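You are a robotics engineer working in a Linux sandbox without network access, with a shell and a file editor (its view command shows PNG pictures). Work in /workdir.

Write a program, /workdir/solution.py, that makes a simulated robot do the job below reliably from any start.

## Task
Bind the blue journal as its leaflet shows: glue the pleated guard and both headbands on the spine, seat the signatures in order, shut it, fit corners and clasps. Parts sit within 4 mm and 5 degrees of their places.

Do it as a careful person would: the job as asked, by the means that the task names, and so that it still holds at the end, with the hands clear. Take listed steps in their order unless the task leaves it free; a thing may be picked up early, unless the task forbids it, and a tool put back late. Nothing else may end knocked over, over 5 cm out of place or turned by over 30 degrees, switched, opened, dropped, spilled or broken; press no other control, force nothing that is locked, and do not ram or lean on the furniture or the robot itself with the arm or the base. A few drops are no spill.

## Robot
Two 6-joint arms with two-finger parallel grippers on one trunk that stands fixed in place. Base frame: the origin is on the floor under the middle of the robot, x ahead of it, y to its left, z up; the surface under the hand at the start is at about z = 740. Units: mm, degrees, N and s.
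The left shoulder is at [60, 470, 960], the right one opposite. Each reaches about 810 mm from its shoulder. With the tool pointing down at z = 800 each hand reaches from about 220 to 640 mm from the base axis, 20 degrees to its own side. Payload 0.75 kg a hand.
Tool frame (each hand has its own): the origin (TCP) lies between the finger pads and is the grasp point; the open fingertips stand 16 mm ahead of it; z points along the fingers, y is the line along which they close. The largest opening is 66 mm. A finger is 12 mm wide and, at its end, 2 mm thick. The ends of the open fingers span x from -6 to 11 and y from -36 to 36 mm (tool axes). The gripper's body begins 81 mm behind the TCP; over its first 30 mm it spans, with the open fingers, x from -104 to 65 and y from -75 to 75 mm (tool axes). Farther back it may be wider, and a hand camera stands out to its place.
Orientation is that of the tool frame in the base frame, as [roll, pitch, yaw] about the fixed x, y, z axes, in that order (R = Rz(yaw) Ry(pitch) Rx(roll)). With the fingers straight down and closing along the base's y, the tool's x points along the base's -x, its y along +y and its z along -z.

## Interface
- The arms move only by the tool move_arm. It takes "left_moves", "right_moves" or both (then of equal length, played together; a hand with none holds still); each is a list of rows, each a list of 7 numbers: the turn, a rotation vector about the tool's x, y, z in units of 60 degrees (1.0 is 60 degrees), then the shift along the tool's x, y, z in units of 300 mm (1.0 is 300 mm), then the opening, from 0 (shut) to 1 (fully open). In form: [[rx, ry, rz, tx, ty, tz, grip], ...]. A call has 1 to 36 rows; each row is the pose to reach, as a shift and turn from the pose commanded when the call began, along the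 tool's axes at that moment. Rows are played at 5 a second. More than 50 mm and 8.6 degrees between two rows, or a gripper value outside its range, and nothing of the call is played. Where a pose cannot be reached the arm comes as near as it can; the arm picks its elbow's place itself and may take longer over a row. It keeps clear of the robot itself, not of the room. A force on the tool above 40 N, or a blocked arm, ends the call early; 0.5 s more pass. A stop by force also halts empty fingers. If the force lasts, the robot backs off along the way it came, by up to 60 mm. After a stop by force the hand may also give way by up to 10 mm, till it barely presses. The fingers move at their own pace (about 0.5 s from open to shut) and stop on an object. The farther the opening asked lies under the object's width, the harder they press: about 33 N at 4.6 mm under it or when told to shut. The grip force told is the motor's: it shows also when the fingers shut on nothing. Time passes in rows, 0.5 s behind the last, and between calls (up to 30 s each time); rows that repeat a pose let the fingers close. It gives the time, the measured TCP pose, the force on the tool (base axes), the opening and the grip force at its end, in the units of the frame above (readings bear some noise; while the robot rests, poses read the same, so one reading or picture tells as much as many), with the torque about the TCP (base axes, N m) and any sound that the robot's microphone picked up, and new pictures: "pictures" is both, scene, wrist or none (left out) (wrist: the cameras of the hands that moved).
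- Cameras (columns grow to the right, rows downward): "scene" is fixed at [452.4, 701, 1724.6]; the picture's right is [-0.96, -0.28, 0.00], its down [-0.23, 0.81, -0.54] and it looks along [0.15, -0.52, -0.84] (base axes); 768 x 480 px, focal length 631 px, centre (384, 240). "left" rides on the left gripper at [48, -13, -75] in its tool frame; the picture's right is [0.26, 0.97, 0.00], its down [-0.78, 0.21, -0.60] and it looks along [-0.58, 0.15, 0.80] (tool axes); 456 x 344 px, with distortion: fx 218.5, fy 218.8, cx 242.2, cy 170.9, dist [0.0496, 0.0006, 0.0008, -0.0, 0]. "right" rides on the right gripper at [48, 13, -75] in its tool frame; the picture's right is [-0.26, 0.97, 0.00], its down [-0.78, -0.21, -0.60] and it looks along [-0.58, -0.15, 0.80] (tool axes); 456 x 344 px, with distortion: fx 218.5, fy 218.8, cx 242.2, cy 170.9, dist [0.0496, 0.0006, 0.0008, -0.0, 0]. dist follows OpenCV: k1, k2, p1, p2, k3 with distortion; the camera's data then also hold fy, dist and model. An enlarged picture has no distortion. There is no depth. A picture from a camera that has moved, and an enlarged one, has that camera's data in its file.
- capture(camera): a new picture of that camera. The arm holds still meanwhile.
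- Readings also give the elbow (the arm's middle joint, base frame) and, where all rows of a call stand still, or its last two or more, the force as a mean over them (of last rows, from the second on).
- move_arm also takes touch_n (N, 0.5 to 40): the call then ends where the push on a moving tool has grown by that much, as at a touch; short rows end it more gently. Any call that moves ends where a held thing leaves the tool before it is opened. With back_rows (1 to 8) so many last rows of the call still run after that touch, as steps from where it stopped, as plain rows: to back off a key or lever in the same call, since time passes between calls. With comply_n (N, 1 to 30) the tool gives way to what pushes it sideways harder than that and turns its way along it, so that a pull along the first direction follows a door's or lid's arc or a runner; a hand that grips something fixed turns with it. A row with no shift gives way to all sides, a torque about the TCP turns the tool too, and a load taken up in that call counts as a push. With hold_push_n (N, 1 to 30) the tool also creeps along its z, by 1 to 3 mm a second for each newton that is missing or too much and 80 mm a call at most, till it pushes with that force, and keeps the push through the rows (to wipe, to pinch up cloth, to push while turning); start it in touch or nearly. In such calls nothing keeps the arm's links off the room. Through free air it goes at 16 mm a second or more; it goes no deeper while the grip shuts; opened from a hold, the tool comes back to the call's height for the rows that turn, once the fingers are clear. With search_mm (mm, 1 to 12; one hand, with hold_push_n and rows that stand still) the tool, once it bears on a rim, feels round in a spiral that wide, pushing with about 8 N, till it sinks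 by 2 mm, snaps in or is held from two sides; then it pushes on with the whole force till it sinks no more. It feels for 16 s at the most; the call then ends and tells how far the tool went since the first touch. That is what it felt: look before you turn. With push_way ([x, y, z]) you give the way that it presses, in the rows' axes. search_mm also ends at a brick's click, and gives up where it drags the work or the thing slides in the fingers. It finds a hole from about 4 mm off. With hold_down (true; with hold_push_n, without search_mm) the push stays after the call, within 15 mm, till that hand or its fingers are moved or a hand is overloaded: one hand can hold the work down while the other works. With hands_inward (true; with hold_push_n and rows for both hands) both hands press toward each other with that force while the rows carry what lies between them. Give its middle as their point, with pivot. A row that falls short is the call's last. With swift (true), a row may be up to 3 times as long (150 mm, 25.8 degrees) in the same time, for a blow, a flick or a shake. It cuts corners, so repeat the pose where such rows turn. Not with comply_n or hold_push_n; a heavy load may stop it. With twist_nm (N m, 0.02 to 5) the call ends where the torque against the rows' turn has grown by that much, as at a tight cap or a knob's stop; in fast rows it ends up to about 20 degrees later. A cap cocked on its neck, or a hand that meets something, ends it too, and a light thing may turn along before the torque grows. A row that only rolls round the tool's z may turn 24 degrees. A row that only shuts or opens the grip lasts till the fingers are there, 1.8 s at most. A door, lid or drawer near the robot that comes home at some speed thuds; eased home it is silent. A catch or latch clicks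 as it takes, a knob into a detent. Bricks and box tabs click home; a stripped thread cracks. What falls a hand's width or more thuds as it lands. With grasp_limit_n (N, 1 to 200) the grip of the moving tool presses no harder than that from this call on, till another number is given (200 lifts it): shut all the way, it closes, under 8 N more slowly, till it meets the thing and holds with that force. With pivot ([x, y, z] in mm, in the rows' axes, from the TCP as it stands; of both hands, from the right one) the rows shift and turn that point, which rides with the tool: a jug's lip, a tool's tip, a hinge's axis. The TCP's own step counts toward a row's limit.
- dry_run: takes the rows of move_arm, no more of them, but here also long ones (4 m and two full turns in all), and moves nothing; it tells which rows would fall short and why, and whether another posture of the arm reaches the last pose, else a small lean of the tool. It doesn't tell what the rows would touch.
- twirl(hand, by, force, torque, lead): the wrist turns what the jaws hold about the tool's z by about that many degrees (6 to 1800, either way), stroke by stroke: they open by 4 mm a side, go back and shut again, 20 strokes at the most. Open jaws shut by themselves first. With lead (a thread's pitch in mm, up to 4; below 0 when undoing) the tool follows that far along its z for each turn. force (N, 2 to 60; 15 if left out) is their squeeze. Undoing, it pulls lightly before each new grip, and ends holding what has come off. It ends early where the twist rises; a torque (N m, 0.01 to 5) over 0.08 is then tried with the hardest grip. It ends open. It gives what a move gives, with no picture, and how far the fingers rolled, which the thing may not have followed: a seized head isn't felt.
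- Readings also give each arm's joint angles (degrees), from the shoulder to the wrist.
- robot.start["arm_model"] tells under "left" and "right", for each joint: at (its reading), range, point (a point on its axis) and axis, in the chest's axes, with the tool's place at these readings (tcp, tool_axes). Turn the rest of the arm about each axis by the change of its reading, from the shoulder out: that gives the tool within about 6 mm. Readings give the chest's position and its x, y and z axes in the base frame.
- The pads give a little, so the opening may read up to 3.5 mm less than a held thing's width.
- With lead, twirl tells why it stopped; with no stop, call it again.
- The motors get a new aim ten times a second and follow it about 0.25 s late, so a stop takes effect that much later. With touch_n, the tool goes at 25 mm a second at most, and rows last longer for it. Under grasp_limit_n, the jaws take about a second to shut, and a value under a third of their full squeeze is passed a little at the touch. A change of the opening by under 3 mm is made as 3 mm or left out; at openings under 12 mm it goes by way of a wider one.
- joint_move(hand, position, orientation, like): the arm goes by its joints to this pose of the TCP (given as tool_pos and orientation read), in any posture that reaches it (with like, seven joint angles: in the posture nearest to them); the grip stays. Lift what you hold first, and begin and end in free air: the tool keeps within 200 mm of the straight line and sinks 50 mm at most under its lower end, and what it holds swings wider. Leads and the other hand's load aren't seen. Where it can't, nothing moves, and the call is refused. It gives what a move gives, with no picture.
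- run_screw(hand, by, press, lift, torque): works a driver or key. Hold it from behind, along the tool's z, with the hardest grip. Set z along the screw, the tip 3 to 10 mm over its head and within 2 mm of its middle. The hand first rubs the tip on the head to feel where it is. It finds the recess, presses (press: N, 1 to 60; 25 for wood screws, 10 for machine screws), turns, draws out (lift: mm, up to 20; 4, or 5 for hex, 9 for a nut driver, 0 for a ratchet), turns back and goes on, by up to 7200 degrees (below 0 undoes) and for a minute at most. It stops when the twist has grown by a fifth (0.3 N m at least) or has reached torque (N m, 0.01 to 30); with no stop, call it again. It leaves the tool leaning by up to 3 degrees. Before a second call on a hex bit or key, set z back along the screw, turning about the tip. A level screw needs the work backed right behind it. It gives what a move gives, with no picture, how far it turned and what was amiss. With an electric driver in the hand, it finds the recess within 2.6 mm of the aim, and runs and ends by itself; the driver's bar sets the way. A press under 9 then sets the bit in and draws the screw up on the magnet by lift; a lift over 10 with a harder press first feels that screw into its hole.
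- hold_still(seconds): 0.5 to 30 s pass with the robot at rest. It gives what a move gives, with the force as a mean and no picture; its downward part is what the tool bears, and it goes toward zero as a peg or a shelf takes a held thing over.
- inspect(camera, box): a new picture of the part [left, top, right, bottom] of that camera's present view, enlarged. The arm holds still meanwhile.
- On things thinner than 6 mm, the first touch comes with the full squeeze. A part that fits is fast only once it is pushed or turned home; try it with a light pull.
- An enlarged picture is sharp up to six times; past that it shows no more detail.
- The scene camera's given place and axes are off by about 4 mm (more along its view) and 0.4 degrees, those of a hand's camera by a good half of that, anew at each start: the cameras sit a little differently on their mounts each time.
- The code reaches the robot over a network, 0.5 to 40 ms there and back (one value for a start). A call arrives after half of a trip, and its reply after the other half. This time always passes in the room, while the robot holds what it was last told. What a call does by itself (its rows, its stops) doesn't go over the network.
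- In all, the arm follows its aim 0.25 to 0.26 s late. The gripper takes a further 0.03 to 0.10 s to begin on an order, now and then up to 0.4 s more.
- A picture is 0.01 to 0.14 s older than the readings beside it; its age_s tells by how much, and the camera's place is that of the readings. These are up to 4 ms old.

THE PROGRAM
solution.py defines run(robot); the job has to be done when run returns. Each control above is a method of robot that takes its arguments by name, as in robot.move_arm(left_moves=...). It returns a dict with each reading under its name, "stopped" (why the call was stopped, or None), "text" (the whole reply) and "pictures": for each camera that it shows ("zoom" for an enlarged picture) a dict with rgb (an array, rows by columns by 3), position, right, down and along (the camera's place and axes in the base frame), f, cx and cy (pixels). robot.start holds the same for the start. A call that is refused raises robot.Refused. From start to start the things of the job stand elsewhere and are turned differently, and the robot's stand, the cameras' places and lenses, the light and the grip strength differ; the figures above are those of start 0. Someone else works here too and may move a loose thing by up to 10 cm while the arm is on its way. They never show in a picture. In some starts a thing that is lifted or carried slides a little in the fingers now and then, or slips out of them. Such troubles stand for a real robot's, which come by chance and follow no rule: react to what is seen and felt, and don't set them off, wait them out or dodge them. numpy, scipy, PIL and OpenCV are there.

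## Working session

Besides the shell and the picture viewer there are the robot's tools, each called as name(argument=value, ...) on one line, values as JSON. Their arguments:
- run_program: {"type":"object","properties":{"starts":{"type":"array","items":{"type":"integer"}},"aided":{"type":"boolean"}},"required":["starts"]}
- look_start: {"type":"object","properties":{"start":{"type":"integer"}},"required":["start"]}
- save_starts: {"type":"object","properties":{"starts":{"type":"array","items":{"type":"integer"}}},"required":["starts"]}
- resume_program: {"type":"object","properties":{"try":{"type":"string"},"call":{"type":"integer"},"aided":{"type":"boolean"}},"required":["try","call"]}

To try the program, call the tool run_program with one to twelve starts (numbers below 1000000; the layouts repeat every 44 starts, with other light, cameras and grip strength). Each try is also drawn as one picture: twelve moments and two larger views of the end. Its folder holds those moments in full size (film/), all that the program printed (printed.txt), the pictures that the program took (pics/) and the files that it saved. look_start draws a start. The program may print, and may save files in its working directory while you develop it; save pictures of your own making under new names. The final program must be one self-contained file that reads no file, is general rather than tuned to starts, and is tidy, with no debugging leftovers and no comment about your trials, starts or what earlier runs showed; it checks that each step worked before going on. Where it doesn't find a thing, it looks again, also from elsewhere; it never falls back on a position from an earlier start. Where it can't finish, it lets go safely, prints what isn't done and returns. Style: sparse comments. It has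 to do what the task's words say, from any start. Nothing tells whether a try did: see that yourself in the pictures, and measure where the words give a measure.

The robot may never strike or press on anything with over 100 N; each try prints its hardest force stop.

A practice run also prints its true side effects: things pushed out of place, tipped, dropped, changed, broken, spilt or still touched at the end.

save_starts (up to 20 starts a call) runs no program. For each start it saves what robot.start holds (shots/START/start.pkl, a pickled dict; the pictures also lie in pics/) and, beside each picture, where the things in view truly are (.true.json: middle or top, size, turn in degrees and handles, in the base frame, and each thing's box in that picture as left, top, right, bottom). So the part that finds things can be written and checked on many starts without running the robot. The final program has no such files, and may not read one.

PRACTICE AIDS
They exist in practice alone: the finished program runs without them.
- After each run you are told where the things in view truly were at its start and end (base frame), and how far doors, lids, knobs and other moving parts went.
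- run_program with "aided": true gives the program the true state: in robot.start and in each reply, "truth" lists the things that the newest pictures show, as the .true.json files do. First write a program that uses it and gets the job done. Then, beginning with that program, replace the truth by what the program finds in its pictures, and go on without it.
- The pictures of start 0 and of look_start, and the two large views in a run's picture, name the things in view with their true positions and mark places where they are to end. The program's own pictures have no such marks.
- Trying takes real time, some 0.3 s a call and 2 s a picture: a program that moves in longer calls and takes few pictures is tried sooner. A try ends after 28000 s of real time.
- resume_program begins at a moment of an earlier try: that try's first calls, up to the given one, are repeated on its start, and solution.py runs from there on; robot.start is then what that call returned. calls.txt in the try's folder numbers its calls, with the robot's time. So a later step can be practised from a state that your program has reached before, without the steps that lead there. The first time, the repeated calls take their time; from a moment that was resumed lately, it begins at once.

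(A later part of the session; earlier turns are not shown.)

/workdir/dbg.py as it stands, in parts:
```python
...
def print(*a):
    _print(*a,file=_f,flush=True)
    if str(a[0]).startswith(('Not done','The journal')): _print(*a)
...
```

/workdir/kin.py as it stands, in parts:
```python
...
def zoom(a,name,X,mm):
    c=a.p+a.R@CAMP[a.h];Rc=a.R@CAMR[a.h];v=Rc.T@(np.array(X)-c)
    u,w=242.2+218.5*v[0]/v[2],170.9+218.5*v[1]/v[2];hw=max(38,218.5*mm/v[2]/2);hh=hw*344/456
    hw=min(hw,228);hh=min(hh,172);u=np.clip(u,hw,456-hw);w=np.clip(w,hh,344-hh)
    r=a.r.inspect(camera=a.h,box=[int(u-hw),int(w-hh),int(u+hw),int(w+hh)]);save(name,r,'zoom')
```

```bash
cd /workdir && sed -n 1,340p src/h_grasp.py
```

```text
# ---------------------------------------------------------------- taking and setting down

Hold = namedtuple('Hold', 'point axis width cost')
Grip = namedtuple('Grip', 'pose width opening approach twist', defaults=(None, 0))
Plan = namedtuple('Plan', 'cost grip goal awkwardness')
HOLDS = {
    GUARD: [Hold((x, 0, 9), Y, 37.4, abs(x) / 15) for x in (0, -20, 20, -40, 40)],
    BAND: [Hold((x, 0, z), Y, 36, abs(x) / 2 + (z - 10) / 3) for x in (0, -2, 2, -4, 4) for z in (10, 13, 15)],
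    CLASP: [Hold((0, 0, -6), Y, 57.8, 0)],
    CORNER: [Hold((-8, 0, -5), Y, 7.2, 0)],
    BOTTLE: [Hold((0, 0, 70), rot(a * Z) @ Y, 34, 0) for a in range(0, 180, 15)],
    **{SIGNATURES[colour]: [Hold((tab + x, 0, 100), Y, 4.8, abs(x) / 4) for x in (0, -3, 3)] for colour, tab in TAB.items()}}
# For moving a part out of an awkward place.
SPARE_HOLDS = {
    GUARD: HOLDS[GUARD] + [Hold((x, 0, 13), Y, 37.4, 1 + abs(x) / 15) for x in (0, -30, 30, -55, 55)],
    BAND: [Hold((x, 0, z), Y, 36, abs(x) / 4) for x, z in ((0, 10), (0, 13), (-4.5, 10), (4.5, 10))]
    + [Hold((0, y, 11), X, 8, abs(y) / 8) for y in (0, -9, 9)] + [Hold((x, 0, 8), Z, 16, 1) for x in (-4.5, 4.5)],
    CLASP: HOLDS[CLASP] + [Hold((0, y, -1), X, 15.8, 1 + abs(y) / 15) for y in (0, -15, 15)]}
STANCES = [UPRIGHT, ON_SIDE, ON_SIDE.T]


def pinching(point, R):
    return pose(np.asarray(point, float) - R @ PINCH, R)


def slant(T):
    return np.degrees(np.arccos(np.clip(-T[2, 2], -1, 1)))


def strain(hand, T):
    """The cost of how far the hand leans at T, and how near it is to the ends of its reach there or a little higher."""
    return (slant(T) / 25) ** 2 + 80 / max(min(hand.ease(above(T, up)) for up in (0, 25)), 0.01)


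def close_ups(shape, poses):
    """Lists of points to be seen together: a part at those poses, and each end of the guard."""
    points, x = np.vstack([apply(T, shape.corners) for T in poses]), np.tile(shape.corners[:, 0], len(poses))
    return [points] + [points[way * x > 70] for way in (1, -1) if shape is GUARD]


class Handler(Finder):
    def plan(self, hand, part, goals, holds=None, lift=25, yielding=(), twist=0):
        """The best Plan to take the part and bring it to one of the goals (given by its index); its cost is inf if there is none.

        With a twist, the fingers come turned by that much; they swing the part round as they shut, or hold it askew."""
        options = []
        for hold in holds or HOLDS[part.shape]:
            start = nudge(part.T @ pose(hold.point), np.r_[0, 0, 0, twist * Z]) @ inv(pose(hold.point))
            across = unit(np.cross(hold.axis, Z if abs(hold.axis[2]) < 0.5 else X))
            for z in (rot(turn * hold.axis) @ across for turn in range(0, 360, 5)):
                for y in (hold.axis, -hold.axis) if start[2, :3] @ z < -0.45 else ():
                    G = pinching(hold.point, np.c_[np.cross(y, z), y, z])
                    first = min(hand.ease(over(start @ G, up)) for up in (0, lift))
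                    for k, goal in enumerate(goals) if first > 2 else ():
                        ease = min(first, *(hand.ease(above(goal @ G, up)) for up in (0, lift))) if slant(goal @ G) < 63 else 0
                        if ease > 2:
                            pick = (slant(start @ G) / 25) ** 2
                            cost = pick + (slant(goal @ G) / 25) ** 2 + 80 / ease + hold.cost
                            options.append((cost, pick + 80 / first, start @ G, G, hold.width, k))
        best = Plan(np.inf, None, None, np.inf)
        for cost, pick, T, G, width, k in sorted(options, key=lambda option: option[0])[:700]:
            if cost < best.cost:
                cost += self.squeeze(hand, goals[k] @ G, (width - 1, width + 4), [part, *yielding], 0, 2 * (best.cost - cost)) / 2
            for spare in (10, 6, 4, 2.5) if cost < best.cost else ():
                opening, tight = min(width + 2 * spare + abs(twist) / 2, 66), 2 / spare - 0.2
                tight += self.squeeze(hand, T, [opening], [], 0.7, best.cost - cost - tight)
                if cost + tight < best.cost:
                    best = Plan(cost + tight, Grip(G, width, opening, inv(part.T) @ T, abs(twist)), k, pick + tight)
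        self.note('plan', None, what=part.name, n=len(options), **(dict(twist=twist) if twist else {}), **(dict(cost=best.cost, awk=best.awkwardness, slants=[slant(T @ best.grip.pose) for T in (part.T, goals[best.goal])], at=apply(best.grip.pose, PINCH), open=best.grip.opening) if best.grip else {}))
        return best

    def squeeze(self, hand, T, gaps, but, least, most):
        """The cost of how tight it is for the gripper at T and over it; inf under the least room or over the most cost."""
        cost = 0
        for up, gap in product((0, 10, 25, 50), gaps):
            room = self.room(hand, over(T, up), gap, but, 4) if cost < most else 0
            if room <= least:
                return np.inf
            cost = max(cost, 3 / room - 0.75)
        return cost

    def entry(self, hand, T, gap):
        """How far over T the gripper is free to move about."""
        return next((up for up in range(4, 120, 2) if all(
            self.room(hand, pose(d) @ over(T, up), gap, most=2) > 1.5 for d in 3 * np.array([X, -X, Y, -Y]))), 120)

    def hover(self, hand, T, height):
        return next((over(T, up) for up in range(int(height), 0, -5) if hand.ease(over(T, up)) > 3), T)

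    def see(self, hands, part, also=(), spots=None):
        """Looks, and makes sure that the part is there."""
        fit = self.look(hands, [part, *also], spots)
        if fit.share(part) < 0.3 and fit.length(part)[1] > 60:
            raise Trouble(f'the {part.name} is not where it was')
        return fit

    def check_on(self, hand, part):
        try:
            self.see([hand], part)
        except Trouble:
            self.doubt(part)
            raise

    def take(self, hand, part, grip, force=200, lift=35):
        """A loose part is lifted away from the binding board's near edge, which may jut out over the table's."""
        try:
            self.reach_for(hand, part, grip)
            hand.jaws(0, grasp_limit_n=force)
            self.note('take', None, hand, part=part, end=gap_between(part.T @ grip.approach, hand.tool.T), gap=hand.gap)
            skews = np.radians(np.linspace(0, grip.twist))
            misses = np.abs((grip.width + 11 * np.sin(skews)) / np.cos(skews) - 0.8 - hand.gap)
            if misses.min() > 2.2:
                raise Trouble(f'the fingers missed the {part.name}')
        except Trouble:
            self.doubt(part)
            raise
        self.clasped(hand, part, grip._replace(pose=between(grip.pose, grip.approach, misses.argmin() / len(misses))))
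        up = self.hover(hand, hand.meant, lift)
        inward = pose(max(-105 - apply(inv(self.board.T), part.middle)[0], 0) * self.board.R[:, 0]) @ up
        free = part.shape in LOOSE and all(self.room(hand, between(hand.meant, inward, t), most=2) > 1 for t in (0.25, 0.5, 0.75, 1))
        hand.line(inward if free and hand.ease(inward) > 3 else up, 7)

    def reach_for(self, hand, part, grip):
        at = lambda up: over(part.T @ grip.approach, up)
        hand.jaws(grip.opening)
        up = max(self.entry(hand, at(0), grip.opening), 8)
        self.travel(hand, self.hover(hand, at(0), up + 40))
        self.see([hand], part)
        self.travel(hand, self.hover(hand, at(0), up + 12))
        run = (at(0) - at(12))[:3, 3]
        hand.settle(at(up), run, tries=1)
        self.see([hand], part)
        if hand.ease(at(0)) < 0 or self.room(hand, at(0), most=1) < -0.7:
            raise Trouble(f'the {part.name} has to be taken in another way')
        hand.settle(at(up), run, 0.9)
        hand.step(at(0))

    def clasped(self, hand, part, grip):
        """The shut fingers have centred the part and squared it to their faces."""
        if part.shape in LOOSE and part.parent is self.board:
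            part.origin = part.local
        part.taken = inv(self.board.T) @ hand.tool.T
        sway = np.sqrt(turned(part.cov, hand.tool.R.T @ part.parent.R)[4, 4]) + part.shape.radius / 200
        part.attach(hand.tool)
        hand.held, hand.held_gap = part, hand.gap
        off = gap_between(part.local @ grip.approach @ pose(PINCH), pose(PINCH)) * [1, 0, 1, 0, 1, 0]
        part.local = nudge(pose(PINCH), off) @ inv(grip.pose @ pose(PINCH))
        reach, up = carry(part.local[:3, 3] - PINCH), hand.tool.R[2]
        swung = grip.twist * np.array([np.r_[0, 0, 0, up / 5], np.r_[np.cross(up, Y) / 3, 0, 0, 0]])
        part.cov = reach @ (spread((0.8, 0.25, 0.8), (0.3, sway, 0.4)) + swung.T @ swung) @ reach.T
        part.play = reach @ spread((0.3, 0.05, 0.3), (0.05, part.shape.radius / 300, 0.05)) @ reach.T
        part.stray = reach @ spread((4, 0.5, 4), (0.5, 8, 0.5)) @ reach.T

    def watch(self, hand, target, T, yaw=70):
        """Sets the other hand where it sees the target while this one works at T; gives the hands that see it."""
        helper = hand.mate
        busy = [solid for up in (0, 60) for solid in hand.solids(above(T, up), 66)]
        view = self.viewpoint(helper, target, 230, 25, -yaw * helper.side, busy)
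        if view is None:
            return [hand]
        elsewhere = (np.abs(gap_between(view, helper.meant)) > [30, 30, 30, 7, 7, 7]).any()
        if elsewhere or clearance(helper.solids(helper.meant, 66), busy, APART) < APART:
            if helper.gap < 60:
                helper.jaws(66)
            self.travel(helper, view)
        return [hand, helper]

    def approach(self, hand, there, target, T):
        """Goes there, with the other hand set to watch; if that has had to make way, it comes back."""
        for _ in range(2):
            eyes = self.watch(hand, target, T)
            post = hand.mate.goal
            self.travel(hand, there)
            if hand.mate.goal is post:
                return eyes
            self.note('sent away', None)
        return [hand]

    def bring(self, hand, goal, up, also=(), run=-12 * Z):
        """Brings what the hand holds to that height over its goal, a function that gives the pose it is to have."""
        part = hand.held
        target = lambda: goal() @ inv(part.local)
        spots = lambda: close_ups(part.shape, [part.T, goal()])
        eyes = self.approach(hand, self.hover(hand, pose(-2 * run * [1, 1, 0]) @ target(), up + 30),
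                             apply(above(goal(), up), part.shape.middle), target())
        self.see(eyes, part, [self.spine, *also], spots())
        self.travel(hand, pose(-run) @ above(target(), up))
        hand.settle(above(target(), up), run, tries=1)
        self.see(eyes, part, [self.spine, *also], spots())
        hand.settle(above(target(), up), run)
        self.note('bring', None, hand, part=part, miss=gap_between(above(target(), up), hand.tool.T))

    def lower(self, hand, T, end):
        """Goes down in short steps to that height over T, unless it is held up; gives how far it stays above that."""
        start, up = hand.meant, hand.meant[2, 3] - T[2, 3]
        for height in np.linspace(up, end, int((up - end) / 3) + 2)[1:]:
            hand.step(between(start, above(T, end), (up - height) / (up - end)))
            lag = hand.tool.p[2] - hand.meant[2, 3]
            self.note('down', None, miss=np.r_[height, hand.tool.p - hand.meant[:3, 3]])
            if lag > 4.5 + 2 * (height < up - 12):
                break
            hand.adapt(0.5 * (height > 1 and lag < 1.5))
        self.note('lower', None, hand, part=hand.held, miss=gap_between(hand.tool.T, T))
        return hand.tool.p[2] - T[2, 3] - end

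    def edge_over(self, hand, T):
        """Moves sideways, just above the glue, till the hand is over T; gives how far it is still off."""
        for tries_left in (2, 1, 0):
            miss = (T[:3, 3] - hand.tool.p) * [1, 1, 0]
            off, touching = np.linalg.norm(miss @ self.spine.R * [1, 0.7, 0]), hand.tool.p[2] < T[2, 3] + 1
            self.note('down', None, miss=np.r_[tries_left, hand.tool.p - T[:3, 3]])
            if off < 1 or not tries_left or (touching and off < 1.8):
                return off * (not touching)
            hand.step(above(pose(miss) @ hand.meant, 2 * touching))

    def release(self, hand, parent, up=40):
        part, hand.held = hand.held, None
        part.attach(parent)
        part.cov, part.play, part.stray = spread(1, 1), spread(0.2, 0.3), None
        gaps = [hand.held_gap + more for more in (13, 9, 7)]
        hand.jaws(next((gap for gap in gaps if self.room(hand, hand.tool.T, gap, [part], 1) > 0.5), gaps[-1]))
        hand.line(self.hover(hand, hand.meant, up), 8)

    def set_down(self, hand, local, up=10):
        """Puts what the hand holds at that pose on the binding board."""
        part = hand.held
        target = lambda: self.board.T @ local @ inv(part.local)
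        self.travel(hand, self.hover(hand, target(), up + 25))
        known = len(self.parts)
        self.see([hand], part)
        if len(self.parts) < known:
            raise Trouble('something has been moved')
        aims = [target()]
        if part is self.bottle:
            across = unit(np.cross(target()[:3, 1], Z))
            aims = [self.board.T @ part.taken] + [pose(aside * across) @ target() for aside in (0, -2, 2)]
        for T in aims:
            hand.settle(above(T, up), tolerance=0.9)
            if self.lower(hand, T, -2) < 6:
                break
            hand.line(above(T, up), 6)
        else:
            self.unsettle(part.shape in LOOSE)
            raise Trouble(f'the {part.name} cannot be set down there')
        self.release(hand, self.board, up + 35)
        if part.shape in LOOSE:
            local = self.resting(part.shape, apply(local, part.shape.middle), rot(-tipping(local)) @ local[:3, :3])
        part.local, part.cov, part.play = local, 3 * FLAT, 0.1 * FLAT
        self.check_on(hand, part)

    def free_places(self, hand, part, face):
        """For each turn of the part, the roomiest place on the binding board that is in good reach.

        A headband is stood up on the open back board, where the hand has room to lean; it is laid there with its roll in reach."""
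        cover = self.covers[1]
        inward = (shoulder(hand.side) - apply(cover.T, 74 * Y)) * [1, 1, 0]
        high = part.shape is BAND and face is not UPRIGHT and cover.R[2, 2] > 0.99 and np.linalg.norm(inward) < 530
        spots = np.array(list(product(range(-100, 101, 10), range(-370, -139, 10), [DECK])))
        if high:
            spots = apply(self.spine.local @ cover.local, [(x, 74, 0) for x in (0, 25, -25, 50, -50)])
        others = apply(inv(self.board.T), np.vstack([apply(b.T, b.shape.probes) for b in self.things([part, self.table])]))
        tree = cKDTree(others[others[:, 2] > spots[0, 2] + 2, :2])
        far = np.linalg.norm((apply(self.board.T, spots) - shoulder(hand.side))[:, :2], axis=1)
        for R in (rot(yaw * Z) @ face for yaw in range(0, 360, 30)):
            foot = spots[:, None] + (part.shape.probes[::len(part.shape.probes) // 40] - part.shape.middle) @ R.T
            room = np.minimum(tree.query(foot[..., :2])[0].min(1), 70) * on_deck(foot, 6).all(1)
            best = np.argmax(room - np.maximum(far - 500, 0) / 4 - 1000 * (room < 10))
            if room[best] >= 10 and not (high and R[:, 2] @ unit(inward) < -0.2):
                yield self.resting(part.shape, spots[best], R)

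    def place_for(self, hand):
        """A free place for the loose part in the hand."""
        def cost(place):
            T = self.board.T @ place @ inv(part.local)
            return strain(hand, T) + min(self.squeeze(hand, T, [hand.gap + 5], [part], 0, 10), 99) + 4 * (place[2, 2] < 0.5)

        part = hand.held
        self.survey()
        return min([place for face in STANCES for place in self.free_places(hand, part, face)] or [part.origin], key=cost)

    def rearrange(self, part, limit=np.inf):
        """Moves a loose part to a free place on the binding board, upright if it can; False if it can't be taken.

        One that lay on its side is let go leaning a little, and rocks onto its foot."""
        faces = [rot(-10 * part.R[2, 0] * Y)] + STANCES[1:] if abs(part.R[2, 2]) < 0.5 else [UPRIGHT]
        hands = sorted(self.hands, key=lambda hand: abs(part.p[1] - shoulder(hand.side)[1]) - 150 * (hand is self.right))
        for twist, hand, face in product((0, 28, -28) if limit == np.inf else [0], hands, faces):
            places = list(self.free_places(hand, part, face))
            holds = [hold for hold in SPARE_HOLDS[part.shape] if not twist or hold.width < part.shape.radius]
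            plan = self.plan(hand, part, [self.board.T @ place for place in places], holds, twist=twist)
            if plan.cost < limit:
                self.take(hand, part, plan.grip)
                self.set_down(hand, self.place_for(hand) if twist else places[plan.goal])
                return True
        return False

    def drag(self, goal):
        """Slides the binding board to that pose, one hand on a corner stand and one on the rack."""
        grips = {self.right: Grip(pinching((-95, STANDS[1], 5), lean(0)), 4, 20),
                 self.left: Grip(pinching((-42, RACK[-1], -8), rot(-2 * X) @ lean(0)), 18, 24)}
        for hand, grip in grips.items():
            hand.jaws(grip.opening)
            self.travel(hand, above(self.board.T @ grip.pose, 100))
            self.look([hand])
            T = self.board.T @ grip.pose
            hand.settle(above(T, 90), tolerance=1.5, tries=2)
            hand.line(above(T, 22), 10)
            self.look([hand], spots=[T[:3, 3] + box(25, 25, 25)])
            hand.settle(above(T, 12), -8 * Z, 1.0, 3)
            hand.step(T)
            hand.jaws(0, grasp_limit_n=200)
            if abs(hand.gap - grip.width) > 2.5:
                raise Trouble('there is no hold on the binding board')
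        self.unsettle()
        marks = apply(inv(self.board.T), [hand.tool.p for hand in grips])
        for _ in range(3):
            now, meant = self.board.T, [hand.meant for hand in grips]
            far = np.linalg.norm(apply(goal, marks) - apply(now, marks), axis=1).max()
            if far < 2.5:
                break
            steps = [between(now, goal, t) @ inv(now) for t in np.linspace(0, 1, int(far / 6) + 2)[1:]]
            try:
                play({hand: hand.orders([hand.joints_for(D @ T) for D in steps]) for hand, T in zip(grips, meant)})
            finally:
                ends = np.array([hand.tool.p for hand in grips])
                a, b = np.diff(ends, axis=0)[0], np.diff(marks, axis=0)[0]
                R = rot(np.degrees(np.arctan2(a[1], a[0]) - np.arctan2(b[1], b[0])) * Z)
                self.board.T = pose([*(ends.mean(0) - R @ marks.mean(0))[:2], LEVEL], R)
        self.note('drag', None, miss=gap_between(self.board.T, goal), p=self.board.p)
        for hand in grips:
            hand.relax()
        for hand, grip in grips.items():
            hand.jaws(grip.opening)
            hand.shift(100 * Z, 10)
        self.doubt_hands()

    def unsettle(self, all_of_them=False):
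        """Loose parts that don't lie wholly on the binding board will have to be found anew."""
```

```bash
cd /workdir && ./build.sh dbg.py && sed -n 1,85p src/c_models.py
```

```text
# ---------------------------------------------------------------- the parts (mm)

def box(x, y, z):
    return np.array([(a, b, c) for a in span(x) for b in span(y) for c in span(z)], float)


def span(a):
    return (-a, a) if np.isscalar(a) else a


def prism(profile, axis, ends):
    return np.array([np.insert(np.array(p, float), axis, e) for p in profile for e in span(ends)])


def drum(radii, heights, centre=(0, 0)):
    turn = np.arange(20) * np.pi / 10
    return np.array([(centre[0] + r * np.cos(a), centre[1] + r * np.sin(a), z)
                     for r, z in zip(np.broadcast_to(radii, len(heights)), heights) for a in turn])


def cover_shape(label):
    """The hinge is the x axis; the open cover lies along +y with its inner face at z = 0."""
    solids = [(box(85, (0, 112), (-4, 0)), 'navy'), (box(80.3, (3, 107.5), (0, 0.1)), 'cream')]
    solids += [(box((x - 11, x + 11), (90.5, 112.3), (-4.3, 0.3)), 'brown') for x in (-32, 32)]
    if label:
        solids.append((box(33.2, (25.1, 75), (0.1, 0.2)), 'green', 0.5))
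    return Shape(solids, 1)


def signature_shape(colour):
    tab = TAB[colour]
    return Shape([(prism([(-1, 0), (1, 0), (1.85, 3), (1.85, 90), (-1.85, 90), (-1.85, 3)], 0, 73), 'paper'),
                  (box((tab - 10, tab + 10), 2.4, (81, 105)), colour, 2)])


def palm_shape(side):
    """The gripper's body, its two cameras and the wrist."""
    sizes = [((-26, 24), 75, (-105, -81)), ((-36, 24), 30, (-160, -100)), ((-104, -30), 26, (-140, -88)),
             ((24, 65), (-1 * side, -25 * side), (-100, -72)), ((40, 76), (-1 * side, -25 * side), (-141, -100)),
             (26, 30, (-230, -150))]
    return Shape([(box(*size), 'black', 0) for size in sizes])


# The binding board's origin is the top of the spine where the case lies in the middle of its block.
LEVEL, DECK, MAT = 774.0, -26.0, -34.0
RACK, STANDS, HOLDER = (198, 236, 274, 312, 350), (-285, -345), (65, -335)
ORDER = ('red', 'yellow', 'green', 'blue', 'purple')
TAB = {colour: 24 * (k - 2) for k, colour in enumerate(ORDER)}
PITCH = 7.2

TABLE = Shape([(box((-208, 600), 900, (MAT - 30, MAT)), 'mat', 0)])
BOARD = Shape([(box((-162, 122), 390, (-32, DECK)), 'wood', 0.5), (box(95, 100, (DECK, -4)), 'block', 0.5),
               (drum(24, (DECK, 20), HOLDER), 'cork', 0.5)]
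              + [(box((-60, 40), (y + 3 * w, y + 9 * w), (DECK, -4.5)), 'cork', 0.3) for y in RACK for w in (1, -1)]
              + [(box((-140, -50), (y - 2, y + 2), (DECK, 14)), 'steel') for y in STANDS], 1)
SPINE = Shape([(box(85, 23, (-4, 0)), 'navy'), (box(83.4, 21.1, (0, 0.1)), 'lining')], 1)
FRONT, BACK = cover_shape(True), cover_shape(False)
SIGNATURES = {colour: signature_shape(colour) for colour in ORDER}
GUARD = Shape([(box(75.5, 18.7, (0, 2)), 'grey')] + [(box((73.7 * w, 75.5 * w), 18.7, (0, 15)), 'grey', 3) for w in (1, -1)]
              + [(prism([(y - 0.7, 0), (y + 0.7, 0), (y + 0.7, 15.2), (y, 19.2), (y - 0.7, 15.2)], 0, 75.5), 'grey')
                 for y in PITCH * (np.arange(6) - 2.5)])
BAND = Shape([(box(4, 17.9, (0.85, 11.35)), 'cloth'), (box(3.2, 17.2, (0, 1)), 'cloth', 0),
              (prism([(x * w, z) for w in (1, -1) for x, z in ((4, 11.35), (4, 12), (3.24, 14.35), (1.24, 15.8))], 1, 18), 'stripe')]
             + [(box(3.99, (17.7 * w, 17.89 * w), (0.86, 11.3)), 'cloth', 1.5) for w in (1, -1)])
CLASP = Shape([(box(7.9, 28.9, (0, 1.4)), 'brass'), (drum((4.5, 4.5, 2.7), (1.4, 2.4, 4.4)), 'brass', 0)]
              + [(prism(np.array(leg) * [w, 1], 0, 7.9), 'brass') for w in (1, -1)
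                 for leg in ([(28.9, 0), (27.5, 0), (27.5, -14.9), (28.9, -14.9)],
                             [(28.9, -14.9), (27.5, -14.9), (29.1, -19.3), (29.9, -19.3)])])
CORNER = Shape([(box((-24, 1.6), 3.42, (0, 1.2)), 'brass'), (box((0, 1.6), 3.42, (-24, 0)), 'brass')]
               + [(np.array([(x, w * (y - t), z) for t in (0, 1) for x, y, z in
                             ((0, 3.42, 0), (-24, 3.42, 0), (-22, 3.6, -4), (-2, 4.5, -24), (-0.5, 4.5, -24))]), 'brass')
                  for w in (1, -1)])
BOTTLE = Shape([(drum((10, 17, 17), (31, 37, 105)), 'white'), (drum(9.5, (17, 31)), 'green'), (drum((1.3, 3.7), (0, 17)), 'green')])

TRUNK = Shape([(box((-200, 150), 600, (600, 835)), 'black', 0)], 50)
LIMB = Shape([(box(48, 48, (-40, 335)), 'black', 0)])
BLADE = np.array([(8.7, -0.1, 16), (-1, -0.1, 16), (8.7, 2.15, 16), (-1, 2.15, 16), (18, 4.5, -30), (18, 22.3, -30),
                  (-26.6, 7.05, -55), (-26.6, 22, -55)])
HEEL = np.array([(x, y, z) for x, z in ((16, -30), (27.5, -46), (27.5, -53), (20, -59), (20, -81), (-24, -81), (-24, -52))
                 for y in (1.6 - z / 10, 26)])
FINGERS = [Shape([(BLADE * [1, way, 1], 'black'), (HEEL * [1, way, 1], 'black', 0)]) for way in (1, -1)]
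```

run_program(starts=[41,33], aided=true)

```text
start 41: the program ran to its end; ended at 1417 s after 1250 calls; force stops 0; side effects: none; picture: runs/059_start41/film.png
truly, at the start (base frame, mm): pleated guard middle [477.0, -70.0, 757.0], turned -88.0 degrees; striped headband middle [597.0, -143.0, 748.0], turned -90.0 degrees; striped headband middle [435.0, -200.0, 756.0], turned -18.0 degrees; red tabbed signature middle [442.0, 389.0, 800.0], turned -90.0 degrees; yellow tabbed signature middle [442.0, 313.0, 800.0], turned -90.0 degrees; green tabbed signature middle [442.0, 465.0, 800.0], turned -90.0 degrees; blue tabbed signature middle [442.0, 351.0, 800.0], turned -90.0 degrees; purple tabbed signature middle [442.0, 427.0, 800.0], turned -90.0 degrees; brass corner middle [391.0, -170.0, 776.0], turned -90.0 degrees; brass corner middle [323.0, -170.0, 776.0], turned 90.0 degrees; brass corner middle [391.0, -230.0, 776.0], turned -90.0 degrees; brass corner middle [323.0, -230.0, 776.0], turned 90.0 degrees; brass clasp middle [357.0, -85.0, 760.0], turned -86.0 degrees; brass clasp middle [307.0, -85.0, 760.0], turned -95.0 degrees; case back board middle [452.0, 36.0, 772.0], turned to -0.0 degrees (shut 90.0, open 0.0); blue journal case middle [452.0, 115.0, 772.0], turned -90.0 degrees
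truly, at the end (base frame, mm): pleated guard middle [453.0, 122.0, 783.0], turned -88.0 degrees; striped headband middle [372.0, 122.0, 782.0], turned 92.0 degrees; red tabbed signature middle [452.0, 139.0, 829.0], turned -88.0 degrees; yellow tabbed signature middle [452.0, 132.0, 829.0], turned -88.0 degrees; green tabbed signature middle [452.0, 125.0, 829.0], turned -88.0 degrees; blue tabbed signature middle [452.0, 117.0, 829.0], turned -88.0 degrees; purple tabbed signature middle [453.0, 109.0, 829.0], turned -88.0 degrees; brass corner middle [375.0, 147.0, 874.0], turned 92.0 degrees; brass corner middle [526.0, 151.0, 874.0], turned -88.0 degrees; brass corner middle [529.0, 103.0, 874.0], turned -89.0 degrees; brass corner middle [377.0, 98.0, 874.0], turned 92.0 degrees; brass clasp middle [484.0, 125.0, 879.0], turned 92.0 degrees; brass clasp middle [420.0, 124.0, 879.0], turned 92.0 degrees; case front board middle [451.0, 148.0, 830.0], turned to 89.7 degrees (shut 90.0, open 0.0); nozzle glue bottle middle [519.0, -216.0, 813.0], turned -90.0 degrees; case back board middle [453.0, 99.0, 830.0], turned to 91.1 degrees (shut 90.0, open 0.0)
truly, parts that move: case back board turns from 90 (shut) to 0 (open) degrees: -0 at the start, -0 to 91.1 on the way, 91.1 at the end; case front board turns from 90 (shut) to 0 (open) degrees: -0 at the start, -0 to 91.1 on the way, 89.7 at the end
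The journal is bound.

start 33: the program ran to its end; ended at 1582 s after 1336 calls; force stops 0; side effects: none; picture: runs/059_start33/film.png
truly, at the start (base frame, mm): pleated guard middle [310.0, 111.0, 757.0], turned -15.0 degrees; striped headband middle [464.0, -162.0, 756.0], turned -50.0 degrees; striped headband middle [581.0, -146.0, 754.0], turned 44.0 degrees; red tabbed signature middle [442.0, 439.0, 800.0], turned -90.0 degrees; yellow tabbed signature middle [442.0, 363.0, 800.0], turned -90.0 degrees; green tabbed signature middle [442.0, 515.0, 800.0], turned -90.0 degrees; blue tabbed signature middle [442.0, 401.0, 800.0], turned -90.0 degrees; purple tabbed signature middle [442.0, 477.0, 800.0], turned -90.0 degrees; brass corner middle [392.0, -120.0, 776.0], turned -90.0 degrees; brass corner middle [323.0, -120.0, 776.0], turned 90.0 degrees; brass corner middle [392.0, -180.0, 776.0], turned -90.0 degrees; brass corner middle [323.0, -180.0, 776.0], turned 90.0 degrees; brass clasp middle [357.0, -35.0, 760.0], turned -86.0 degrees; brass clasp middle [307.0, -35.0, 760.0], turned -95.0 degrees; case back board middle [452.0, 86.0, 772.0], turned to -0.0 degrees (shut 90.0, open 0.0); nozzle glue bottle middle [517.0, -170.0, 813.0], turned -90.0 degrees
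truly, at the end (base frame, mm): pleated guard middle [453.0, 165.0, 783.0], turned 91.0 degrees; striped headband middle [373.0, 165.0, 782.0], turned -89.0 degrees; red tabbed signature middle [452.0, 180.0, 829.0], turned -89.0 degrees; yellow tabbed signature middle [453.0, 172.0, 829.0], turned -89.0 degrees; green tabbed signature middle [453.0, 166.0, 829.0], turned -89.0 degrees; blue tabbed signature middle [453.0, 160.0, 829.0], turned -89.0 degrees; purple tabbed signature middle [453.0, 151.0, 829.0], turned -89.0 degrees; brass corner middle [377.0, 191.0, 874.0], turned 91.0 degrees; brass corner middle [528.0, 193.0, 874.0], turned -89.0 degrees; brass corner middle [528.0, 145.0, 874.0], turned -89.0 degrees; brass corner middle [378.0, 142.0, 874.0], turned 91.0 degrees; brass clasp middle [421.0, 168.0, 879.0], turned 91.0 degrees; brass clasp middle [485.0, 168.0, 879.0], turned 91.0 degrees; case front board middle [453.0, 192.0, 830.0], turned to 90.0 degrees (shut 90.0, open 0.0); case back board middle [453.0, 143.0, 830.0], turned to 90.6 degrees (shut 90.0, open 0.0); nozzle glue bottle middle [519.0, -171.0, 813.0], turned -90.0 degrees
truly, parts that move: case back board turns from 90 (shut) to 0 (open) degrees: -0 at the start, -0.1 to 90.7 on the way, 90.6 at the end; case front board turns from 90 (shut) to 0 (open) degrees: -0 at the start, -0 to 90.9 on the way, 90 at the end
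The journal is bound.
```

```bash
cd /workdir && head -5 runs/058_start41/calls.txt; awk '{print $4}' runs/058_start41/calls.txt | sort | uniq -c; ls runs/058_start41/pics | head -8; cat runs/058_start41/pics/$(ls runs/058_start41/pics | grep json | sed -n 50p); grep -n "capture\|inspect" runs/058_start41/calls.txt | awk '{printf "%s:%s ",$1,$2}' | sed 's/[0-9]*://' | cut -c1-200; ./lg 41 '^== ' 80
```

```text
1 0.0 s inspect
2 0.1 s inspect
3 0.1 s inspect
4 0.2 s inspect
5 0.2 s inspect
    535 inspect
    532 joint_move
    604 move_arm
000_left.json
000_left.png
000_right.json
000_right.png
000_scene.json
000_scene.png
001_zoom.json
001_zoom.png
{"position": [366.8, 455.6, 874.7], "right": [-0.2291, 0.9734, -0.0033], "down": [0.8068, 0.1918, 0.5588], "along": [0.5445, 0.1253, -0.8293], "f": 445.1, "cx": 225.3, "cy": 239.9, "age_s": 0.031}1:0.0 2:2:0.1 3:3:0.1 4:4:0.2 5:5:0.2 6:6:0.2 7:7:0.3 8:8:1.1 9:9:1.1 14:14:9.7 15:15:10.0 16:16:10.0 18:18:13.1 19:19:13.6 21:21:16.2 22:22:16.7 23:23:17.7 24:24:18.7 25:25:19.7 27:27:22.4 28:28:22.9
== 0 finding the binding board call 0 clock 0 cpu 0
== 1 tidying the parts call 19 clock 13 cpu 3
== 2 laying out guard and headbands call 72 clock 71 cpu 13
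== 3 the pleated guard call 140 clock 172 cpu 34
== 4 a headband call 338 clock 383 cpu 54
== 5 a headband call 493 clock 556 cpu 72
== 6 the red signature call 548 clock 614 cpu 78
== 7 the yellow signature call 605 clock 681 cpu 84
== 8 the green signature call 651 clock 724 cpu 88
== 9 the blue signature call 702 clock 774 cpu 93
== 10 the purple signature call 749 clock 820 cpu 98
== 11 shutting the front board call 796 clock 868 cpu 103
== 12 shutting the back board call 816 clock 906 cpu 105
== 13 squaring the boards call 835 clock 940 cpu 106
== 14 a clasp call 839 clock 947 cpu 107
== 15 a clasp call 892 clock 1007 cpu 112
== 16 a corner call 944 clock 1071 cpu 117
== 17 a corner call 1001 clock 1147 cpu 122
== 18 a corner call 1054 clock 1200 cpu 126
== 19 a corner call 1113 clock 1261 cpu 130
== 20 the last squaring of the boards call 1202 clock 1347 cpu 135
== end clock 1417 cpu 138
```

View /workdir/runs/058_start41/film.png

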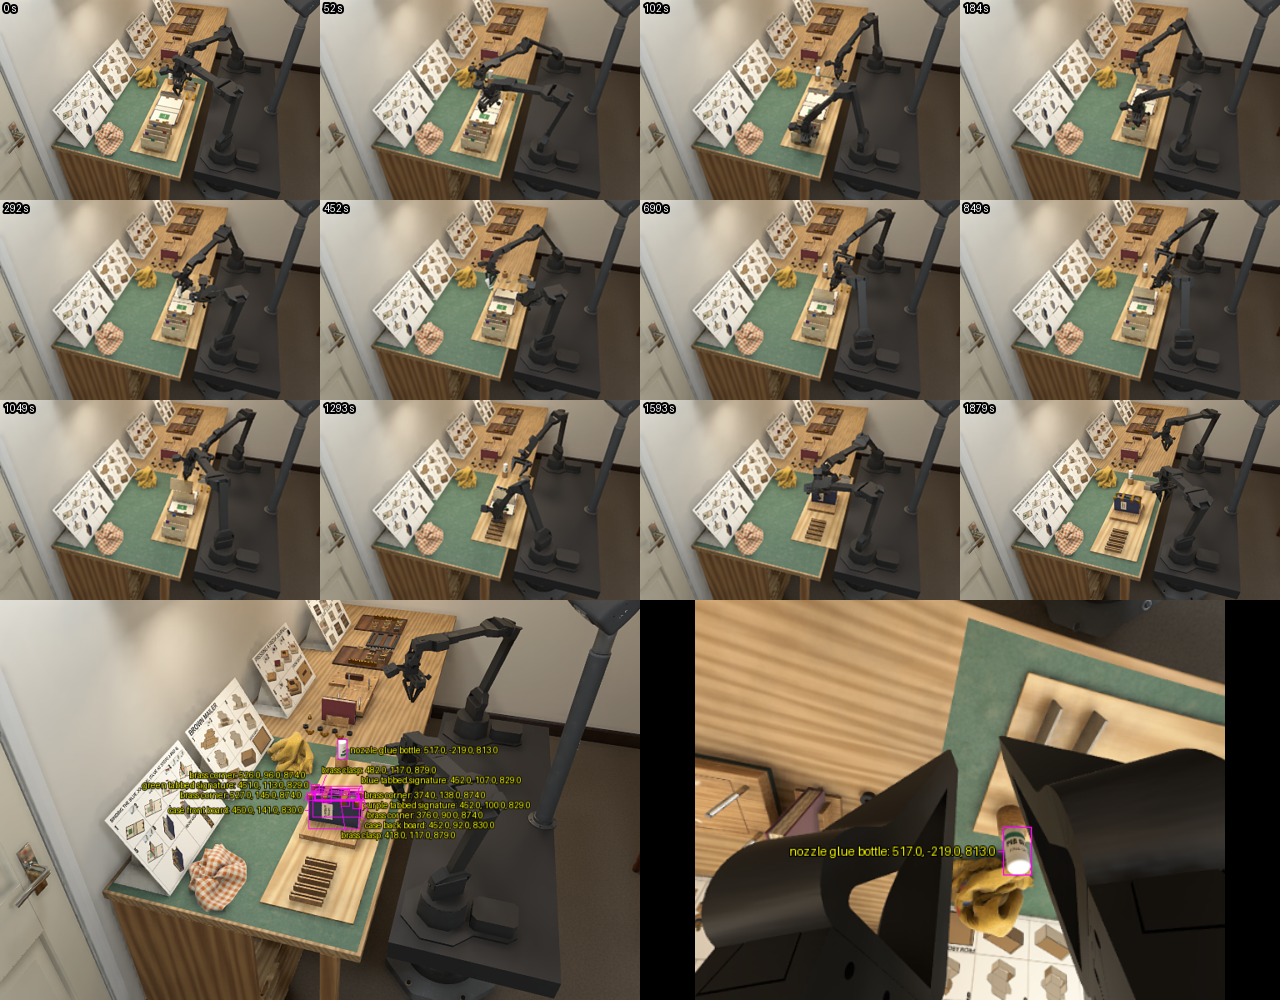

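```bash
cd /workdir && cat > pv.py <<'E'
"""pv.py RUN_START n1 n2 ... | a-b : montage of a try's own pictures"""
import glob,cv2,numpy as np,os,sys,json
d='runs/'+sys.argv[1].replace('_','_start');F={int(os.path.basename(f).split('_')[0]):f for f in glob.glob(d+'/pics/*zoom.png')}
W=int(sys.argv[2]);cols=int(sys.argv[3]);ns=[]
for a in sys.argv[4:]:
    ns+=[n for n in sorted(F) if int(a.split('-')[0])<=n<=int(a.split('-')[-1])]
ims=[]
for n in ns:
    im=cv2.imread(F[n]);H=W*3//4;s=min(W/im.shape[1],H/im.shape[0]);im=cv2.resize(im,None,fx=s,fy=s,interpolation=cv2.INTER_AREA);c=np.zeros((H,W,3),np.uint8);c[:im.shape[0],:im.shape[1]]=im[:H,:W]
    cv2.putText(c,str(n),(3,14),0,.5,(0,255,255),1);ims.append(c)
ims+=[ims[0]*0]*(-len(ims)%cols)
cv2.imwrite('v/m.png',np.vstack([np.hstack(ims[i:i+cols]) for i in range(0,len(ims),cols)]));print(len(ns))
E
python3 pv.py 058_41 200 8 590-760; sed -n '600,720p' runs/058_start41/calls.txt | awk '{printf "%s%s ",$1,substr($4,1,1)}'
```

```text
62
600i 601i 602m 603j 604j 605j 606j 607m 608j 609j 610m 611m 612j 613m 614m 615m 616i 617i 618i 619i 620i 621m 622m 623m 624i 625i 626i 627i 628m 629m 630j 631i 632i 633i 634i 635m 636j 637j 638m 639j 640j 641m 642j 643j 644j 645j 646m 647m 648m 649i 650i 651i 652i 653m 654m 655j 656i 657i 658i 659i 660m 661j 662j 663m 664j 665j 666j 667j 668m 669m 670i 671i 672i 673i 674m 675m 676j 677i 678i 679i 680i 681m 682j 683j 684j 685j 686m 687j 688j 689m 690m 691j 692m 693m 694m 695i 696i 697i 698i 699i 700m 701m 702m 703i 704i 705i 706i 707m 708m 709j 710j 711i 712i 713i 714i 715m 716j 717j 718m 719j 720j 
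```

View /workdir/v/m.png

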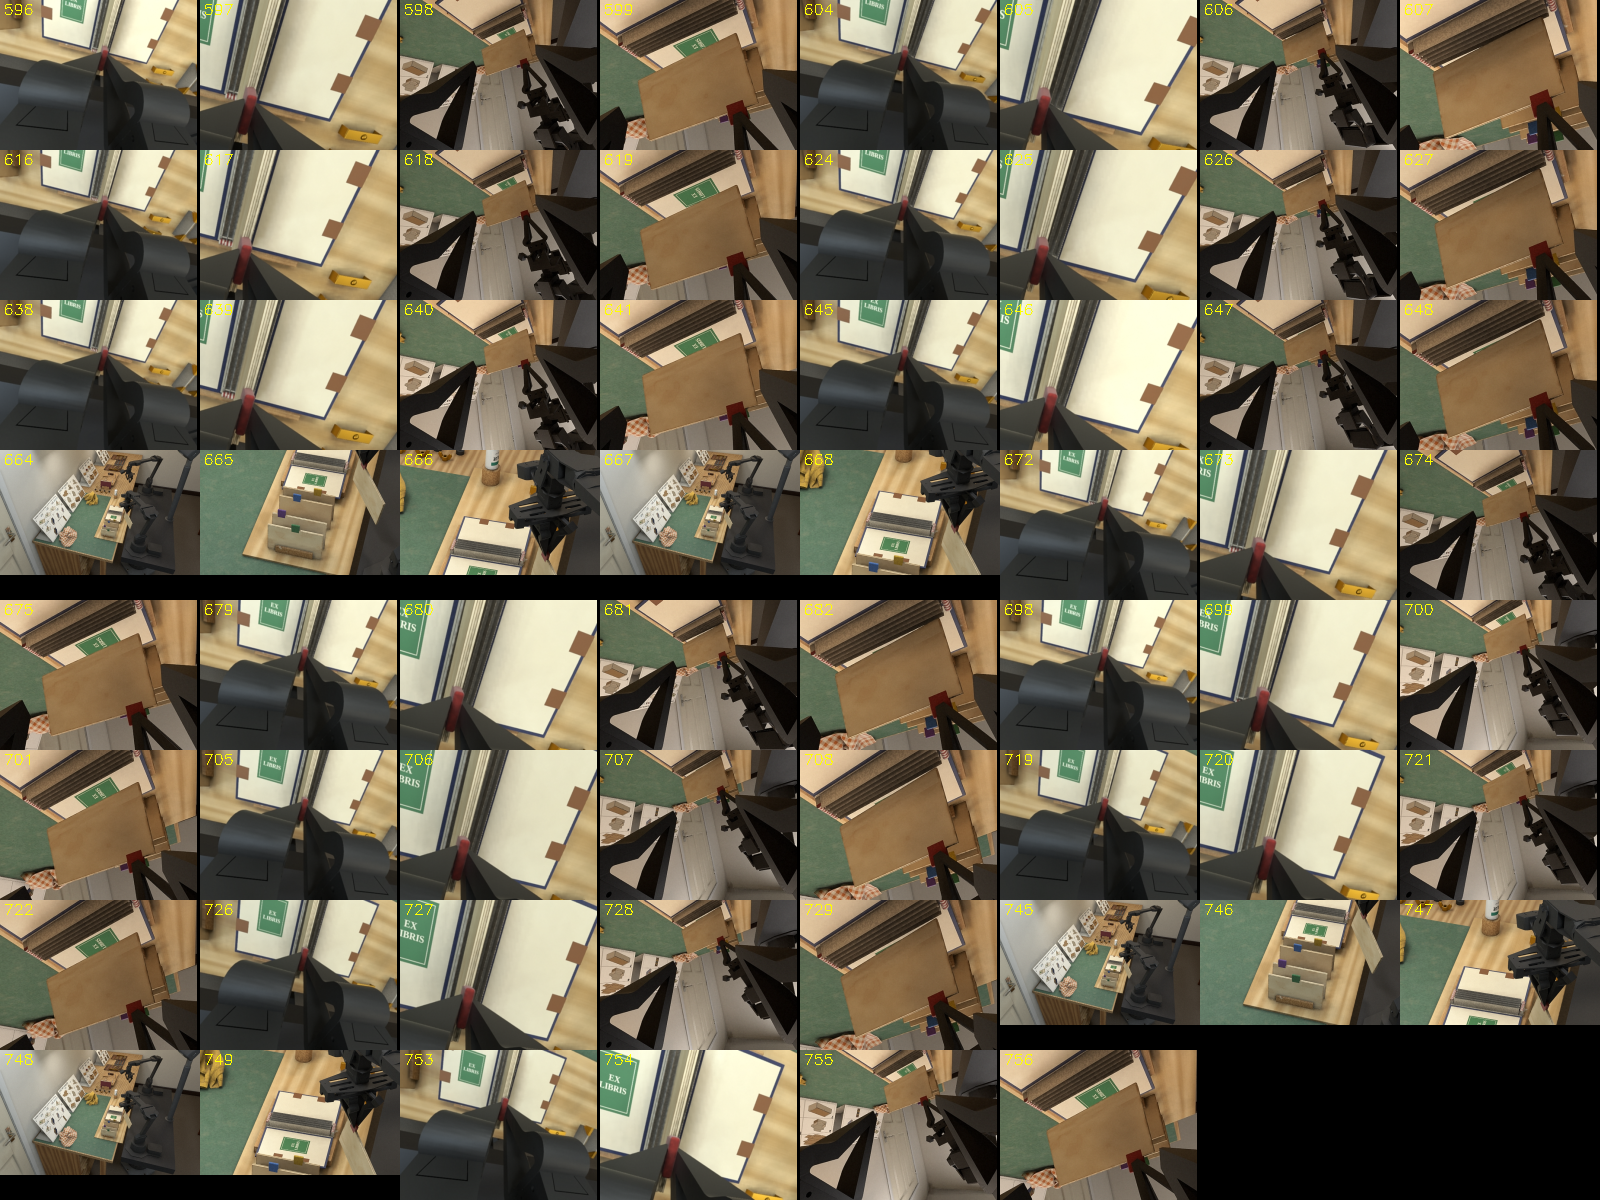

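```bash
cd /workdir && sed -n '540,720p' runs/058_start41/calls.txt | awk '{printf "%s%s(%d) ",$1,substr($4,1,1),$2}'; echo; grep -n "def step" -A22 src/e_hand.py; grep -n "def settle" -A28 src/e_hand.py; grep -n "def adapt" -A14 src/e_hand.py
```

```text
540m(628) 541j(628) 542j(629) 543j(630) 544m(632) 545m(633) 546m(635) 547m(640) 548m(643) 549m(646) 550i(646) 551i(646) 552i(646) 553i(646) 554m(649) 555m(650) 556j(650) 557j(651) 558i(651) 559i(651) 560i(651) 561i(652) 562m(655) 563j(656) 564j(656) 565j(657) 566j(658) 567m(660) 568m(662) 569i(662) 570i(662) 571i(662) 572i(662) 573m(664) 574m(665) 575j(666) 576j(667) 577i(667) 578i(667) 579i(667) 580i(667) 581m(669) 582j(670) 583j(671) 584m(673) 585j(673) 586j(674) 587j(675) 588j(676) 589m(677) 590m(679) 591i(679) 592i(680) 593i(680) 594i(680) 595m(682) 596m(683) 597j(684) 598i(684) 599i(684) 600i(684) 601i(684) 602m(687) 603j(687) 604j(688) 605j(689) 606j(690) 607m(691) 608j(692) 609j(693) 610m(695) 611m(696) 612j(697) 613m(700) 614m(703) 615m(707) 616i(707) 617i(708) 618i(708) 619i(708) 620i(709) 621m(713) 622m(716) 623m(719) 624i(719) 625i(719) 626i(720) 627i(720) 628m(722) 629m(723) 630j(724) 631i(724) 632i(724) 633i(724) 634i(724) 635m(727) 636j(727) 637j(728) 638m(730) 639j(730) 640j(731) 641m(733) 642j(734) 643j(735) 644j(735) 645j(736) 646m(738) 647m(740) 648m(741) 649i(741) 650i(741) 651i(741) 652i(741) 653m(744) 654m(745) 655j(746) 656i(746) 657i(746) 658i(746) 659i(746) 660m(748) 661j(749) 662j(750) 663m(751) 664j(752) 665j(753) 666j(753) 667j(754) 668m(756) 669m(757) 670i(757) 671i(758) 672i(758) 673i(758) 674m(760) 675m(761) 676j(762) 677i(762) 678i(762) 679i(762) 680i(762) 681m(764) 682j(765) 683j(766) 684j(767) 685j(767) 686m(769) 687j(770) 688j(771) 689m(773) 690m(774) 691j(775) 692m(778) 693m(781) 694m(786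) 695i(786) 696i(786) 697i(786) 698i(786) 699i(787) 700m(792) 701m(795) 702m(799) 703i(799) 704i(799) 705i(799) 706i(799) 707m(801) 708m(802) 709j(803) 710j(804) 711i(804) 712i(804) 713i(804) 714i(804) 715m(806) 716j(807) 717j(808) 718m(809) 719j(810) 720j(811) 
202:    def step(self, T):
203-        """A short, exact move; joints that turn back take up their friction first."""
204-        lead = self.lead
205-        ready, order = self.orders([self.joints_for(T)])
206-        if np.abs(self.lead - lead)[:3].max() > 0.6:
207-            self.send(ready)
208-        return self.send(order)
209-
210-    def settle(self, T, run=-12 * Z, tolerance=0.6, tries=4):
211-        """Comes to T along the vector run; where it misses, it goes back and allows for the miss."""
212-        for _ in range(tries):
213-            goal = self.joints_for(T)
214-            way = goal - self.joints_for(pose(-run) @ T)
215-            start = goal - np.where(way > 0, 1, -1) * np.maximum(np.abs(way), PLAY)
216-            self.follow(list(np.linspace(self.goal, start, int(np.abs(start - self.goal).max() / 0.8) + 3)[1:]))
217-            self.adapt(0.2)
218-            self.step(T)
219-            self.adapt(0.9 if np.abs(goal - self.practised).max() > 3 else 0.55)
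220-            self.practised = goal
221-            miss = gap_between(T, self.tool.T)
222-            if np.linalg.norm(np.r_[miss[:3] - 0.6 * unit(run) * (miss[:3] @ unit(run)), 0.4 * miss[3:]]) < tolerance:
223-                break
224-        return miss
210:    def settle(self, T, run=-12 * Z, tolerance=0.6, tries=4):
211-        """Comes to T along the vector run; where it misses, it goes back and allows for the miss."""
212-        for _ in range(tries):
213-            goal = self.joints_for(T)
214-            way = goal - self.joints_for(pose(-run) @ T)
215-            start = goal - np.where(way > 0, 1, -1) * np.maximum(np.abs(way), PLAY)
216-            self.follow(list(np.linspace(self.goal, start, int(np.abs(start - self.goal).max() / 0.8) + 3)[1:]))
217-            self.adapt(0.2)
218-            self.step(T)
219-            self.adapt(0.9 if np.abs(goal - self.practised).max() > 3 else 0.55)
220-            self.practised = goal
221-            miss = gap_between(T, self.tool.T)
222-            if np.linalg.norm(np.r_[miss[:3] - 0.6 * unit(run) * (miss[:3] @ unit(run)), 0.4 * miss[3:]]) < tolerance:
223-                break
224-        return miss
225-
226-    def relax(self):
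227-        """Takes the command back to where the arm stands, so that it no longer presses."""
228-        self.goal, self.run = self.q, np.zeros(6)
229-        return play({self: [self.q + self.leads.mean(0)] * 2})
230-
231-    def jaws(self, gap, **options):
232-        self.grip = float(np.clip(gap / 66, 0, 1))
233-        return play({self: [self.order] * (6 if options else 3)}, **options)
234-
235-    def find_mount(self):
236-        """Finds how the camera sits on the hand from the outline of the fingers."""
237-        prior = self.camera.T, spread(2.5, 0.25)
238-        views = [self.picture()] + [self.picture(apply(f.T, box(14, 14, (0, 16)))) for f in self.fingers]
166:    def adapt(self, gain):
167-        """Corrects the leads by the miss of a move that ended in free air."""
168-        weight = np.array([1, 1, 1, 2.5, 2.5, 2.5])
169-        J = forward(self.side, self.q)[1] * weight[:, None] * (self.run > 0.2)
170-        change = np.linalg.solve(J.T @ J + 2 * np.eye(6), J.T @ (weight * gap_between(self.meant, self.tool.T)))
171-        change *= gain / max(np.abs(change).max(), 1)
172-        self.leads += 0.35 * change
173-        self.leads[self.way, np.arange(6)] += 0.65 * change
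174-
175-    def arc(self, A, B, speed=30):
176-        """Joint angles from A to B, by the joints."""
177-        a, b = self.joints_for(A), self.joints_for(B)
178-        n = int(max(np.linalg.norm(B[:3, 3] - A[:3, 3]) / speed, np.abs(b - a).max() / 6)) + 2
179-        t = np.linspace(0, 1, n + 1)[1:]
180-        return list(a + np.outer(0.5 * t + 0.5 * t * t * (3 - 2 * t), b - a))
```

```bash
cd /workdir && cat > probe.py <<'E'
import cv2,numpy as np
def run(robot):
    s=robot.start
    print({k:s[k] for k in s if k.startswith('left_')})
    seen={}
    for c in ('scene','left','right'):
        r=robot.capture(camera=c)
        for t in r.get('truth',[]): seen[t['name']+str(t['centre'])]=t
    for t in seen.values():
        if any(w in t['name'] for w in ('red','guard','case','headband')): print({k:v for k,v in t.items() if k not in('box','handles','size')})
    for c,b in (('right',[120,10,360,190]),('left',[150,20,350,220])):
        robot.inspect(camera=c,box=b)
E
cp probe.py solution.py
```

```text
(no output)
```

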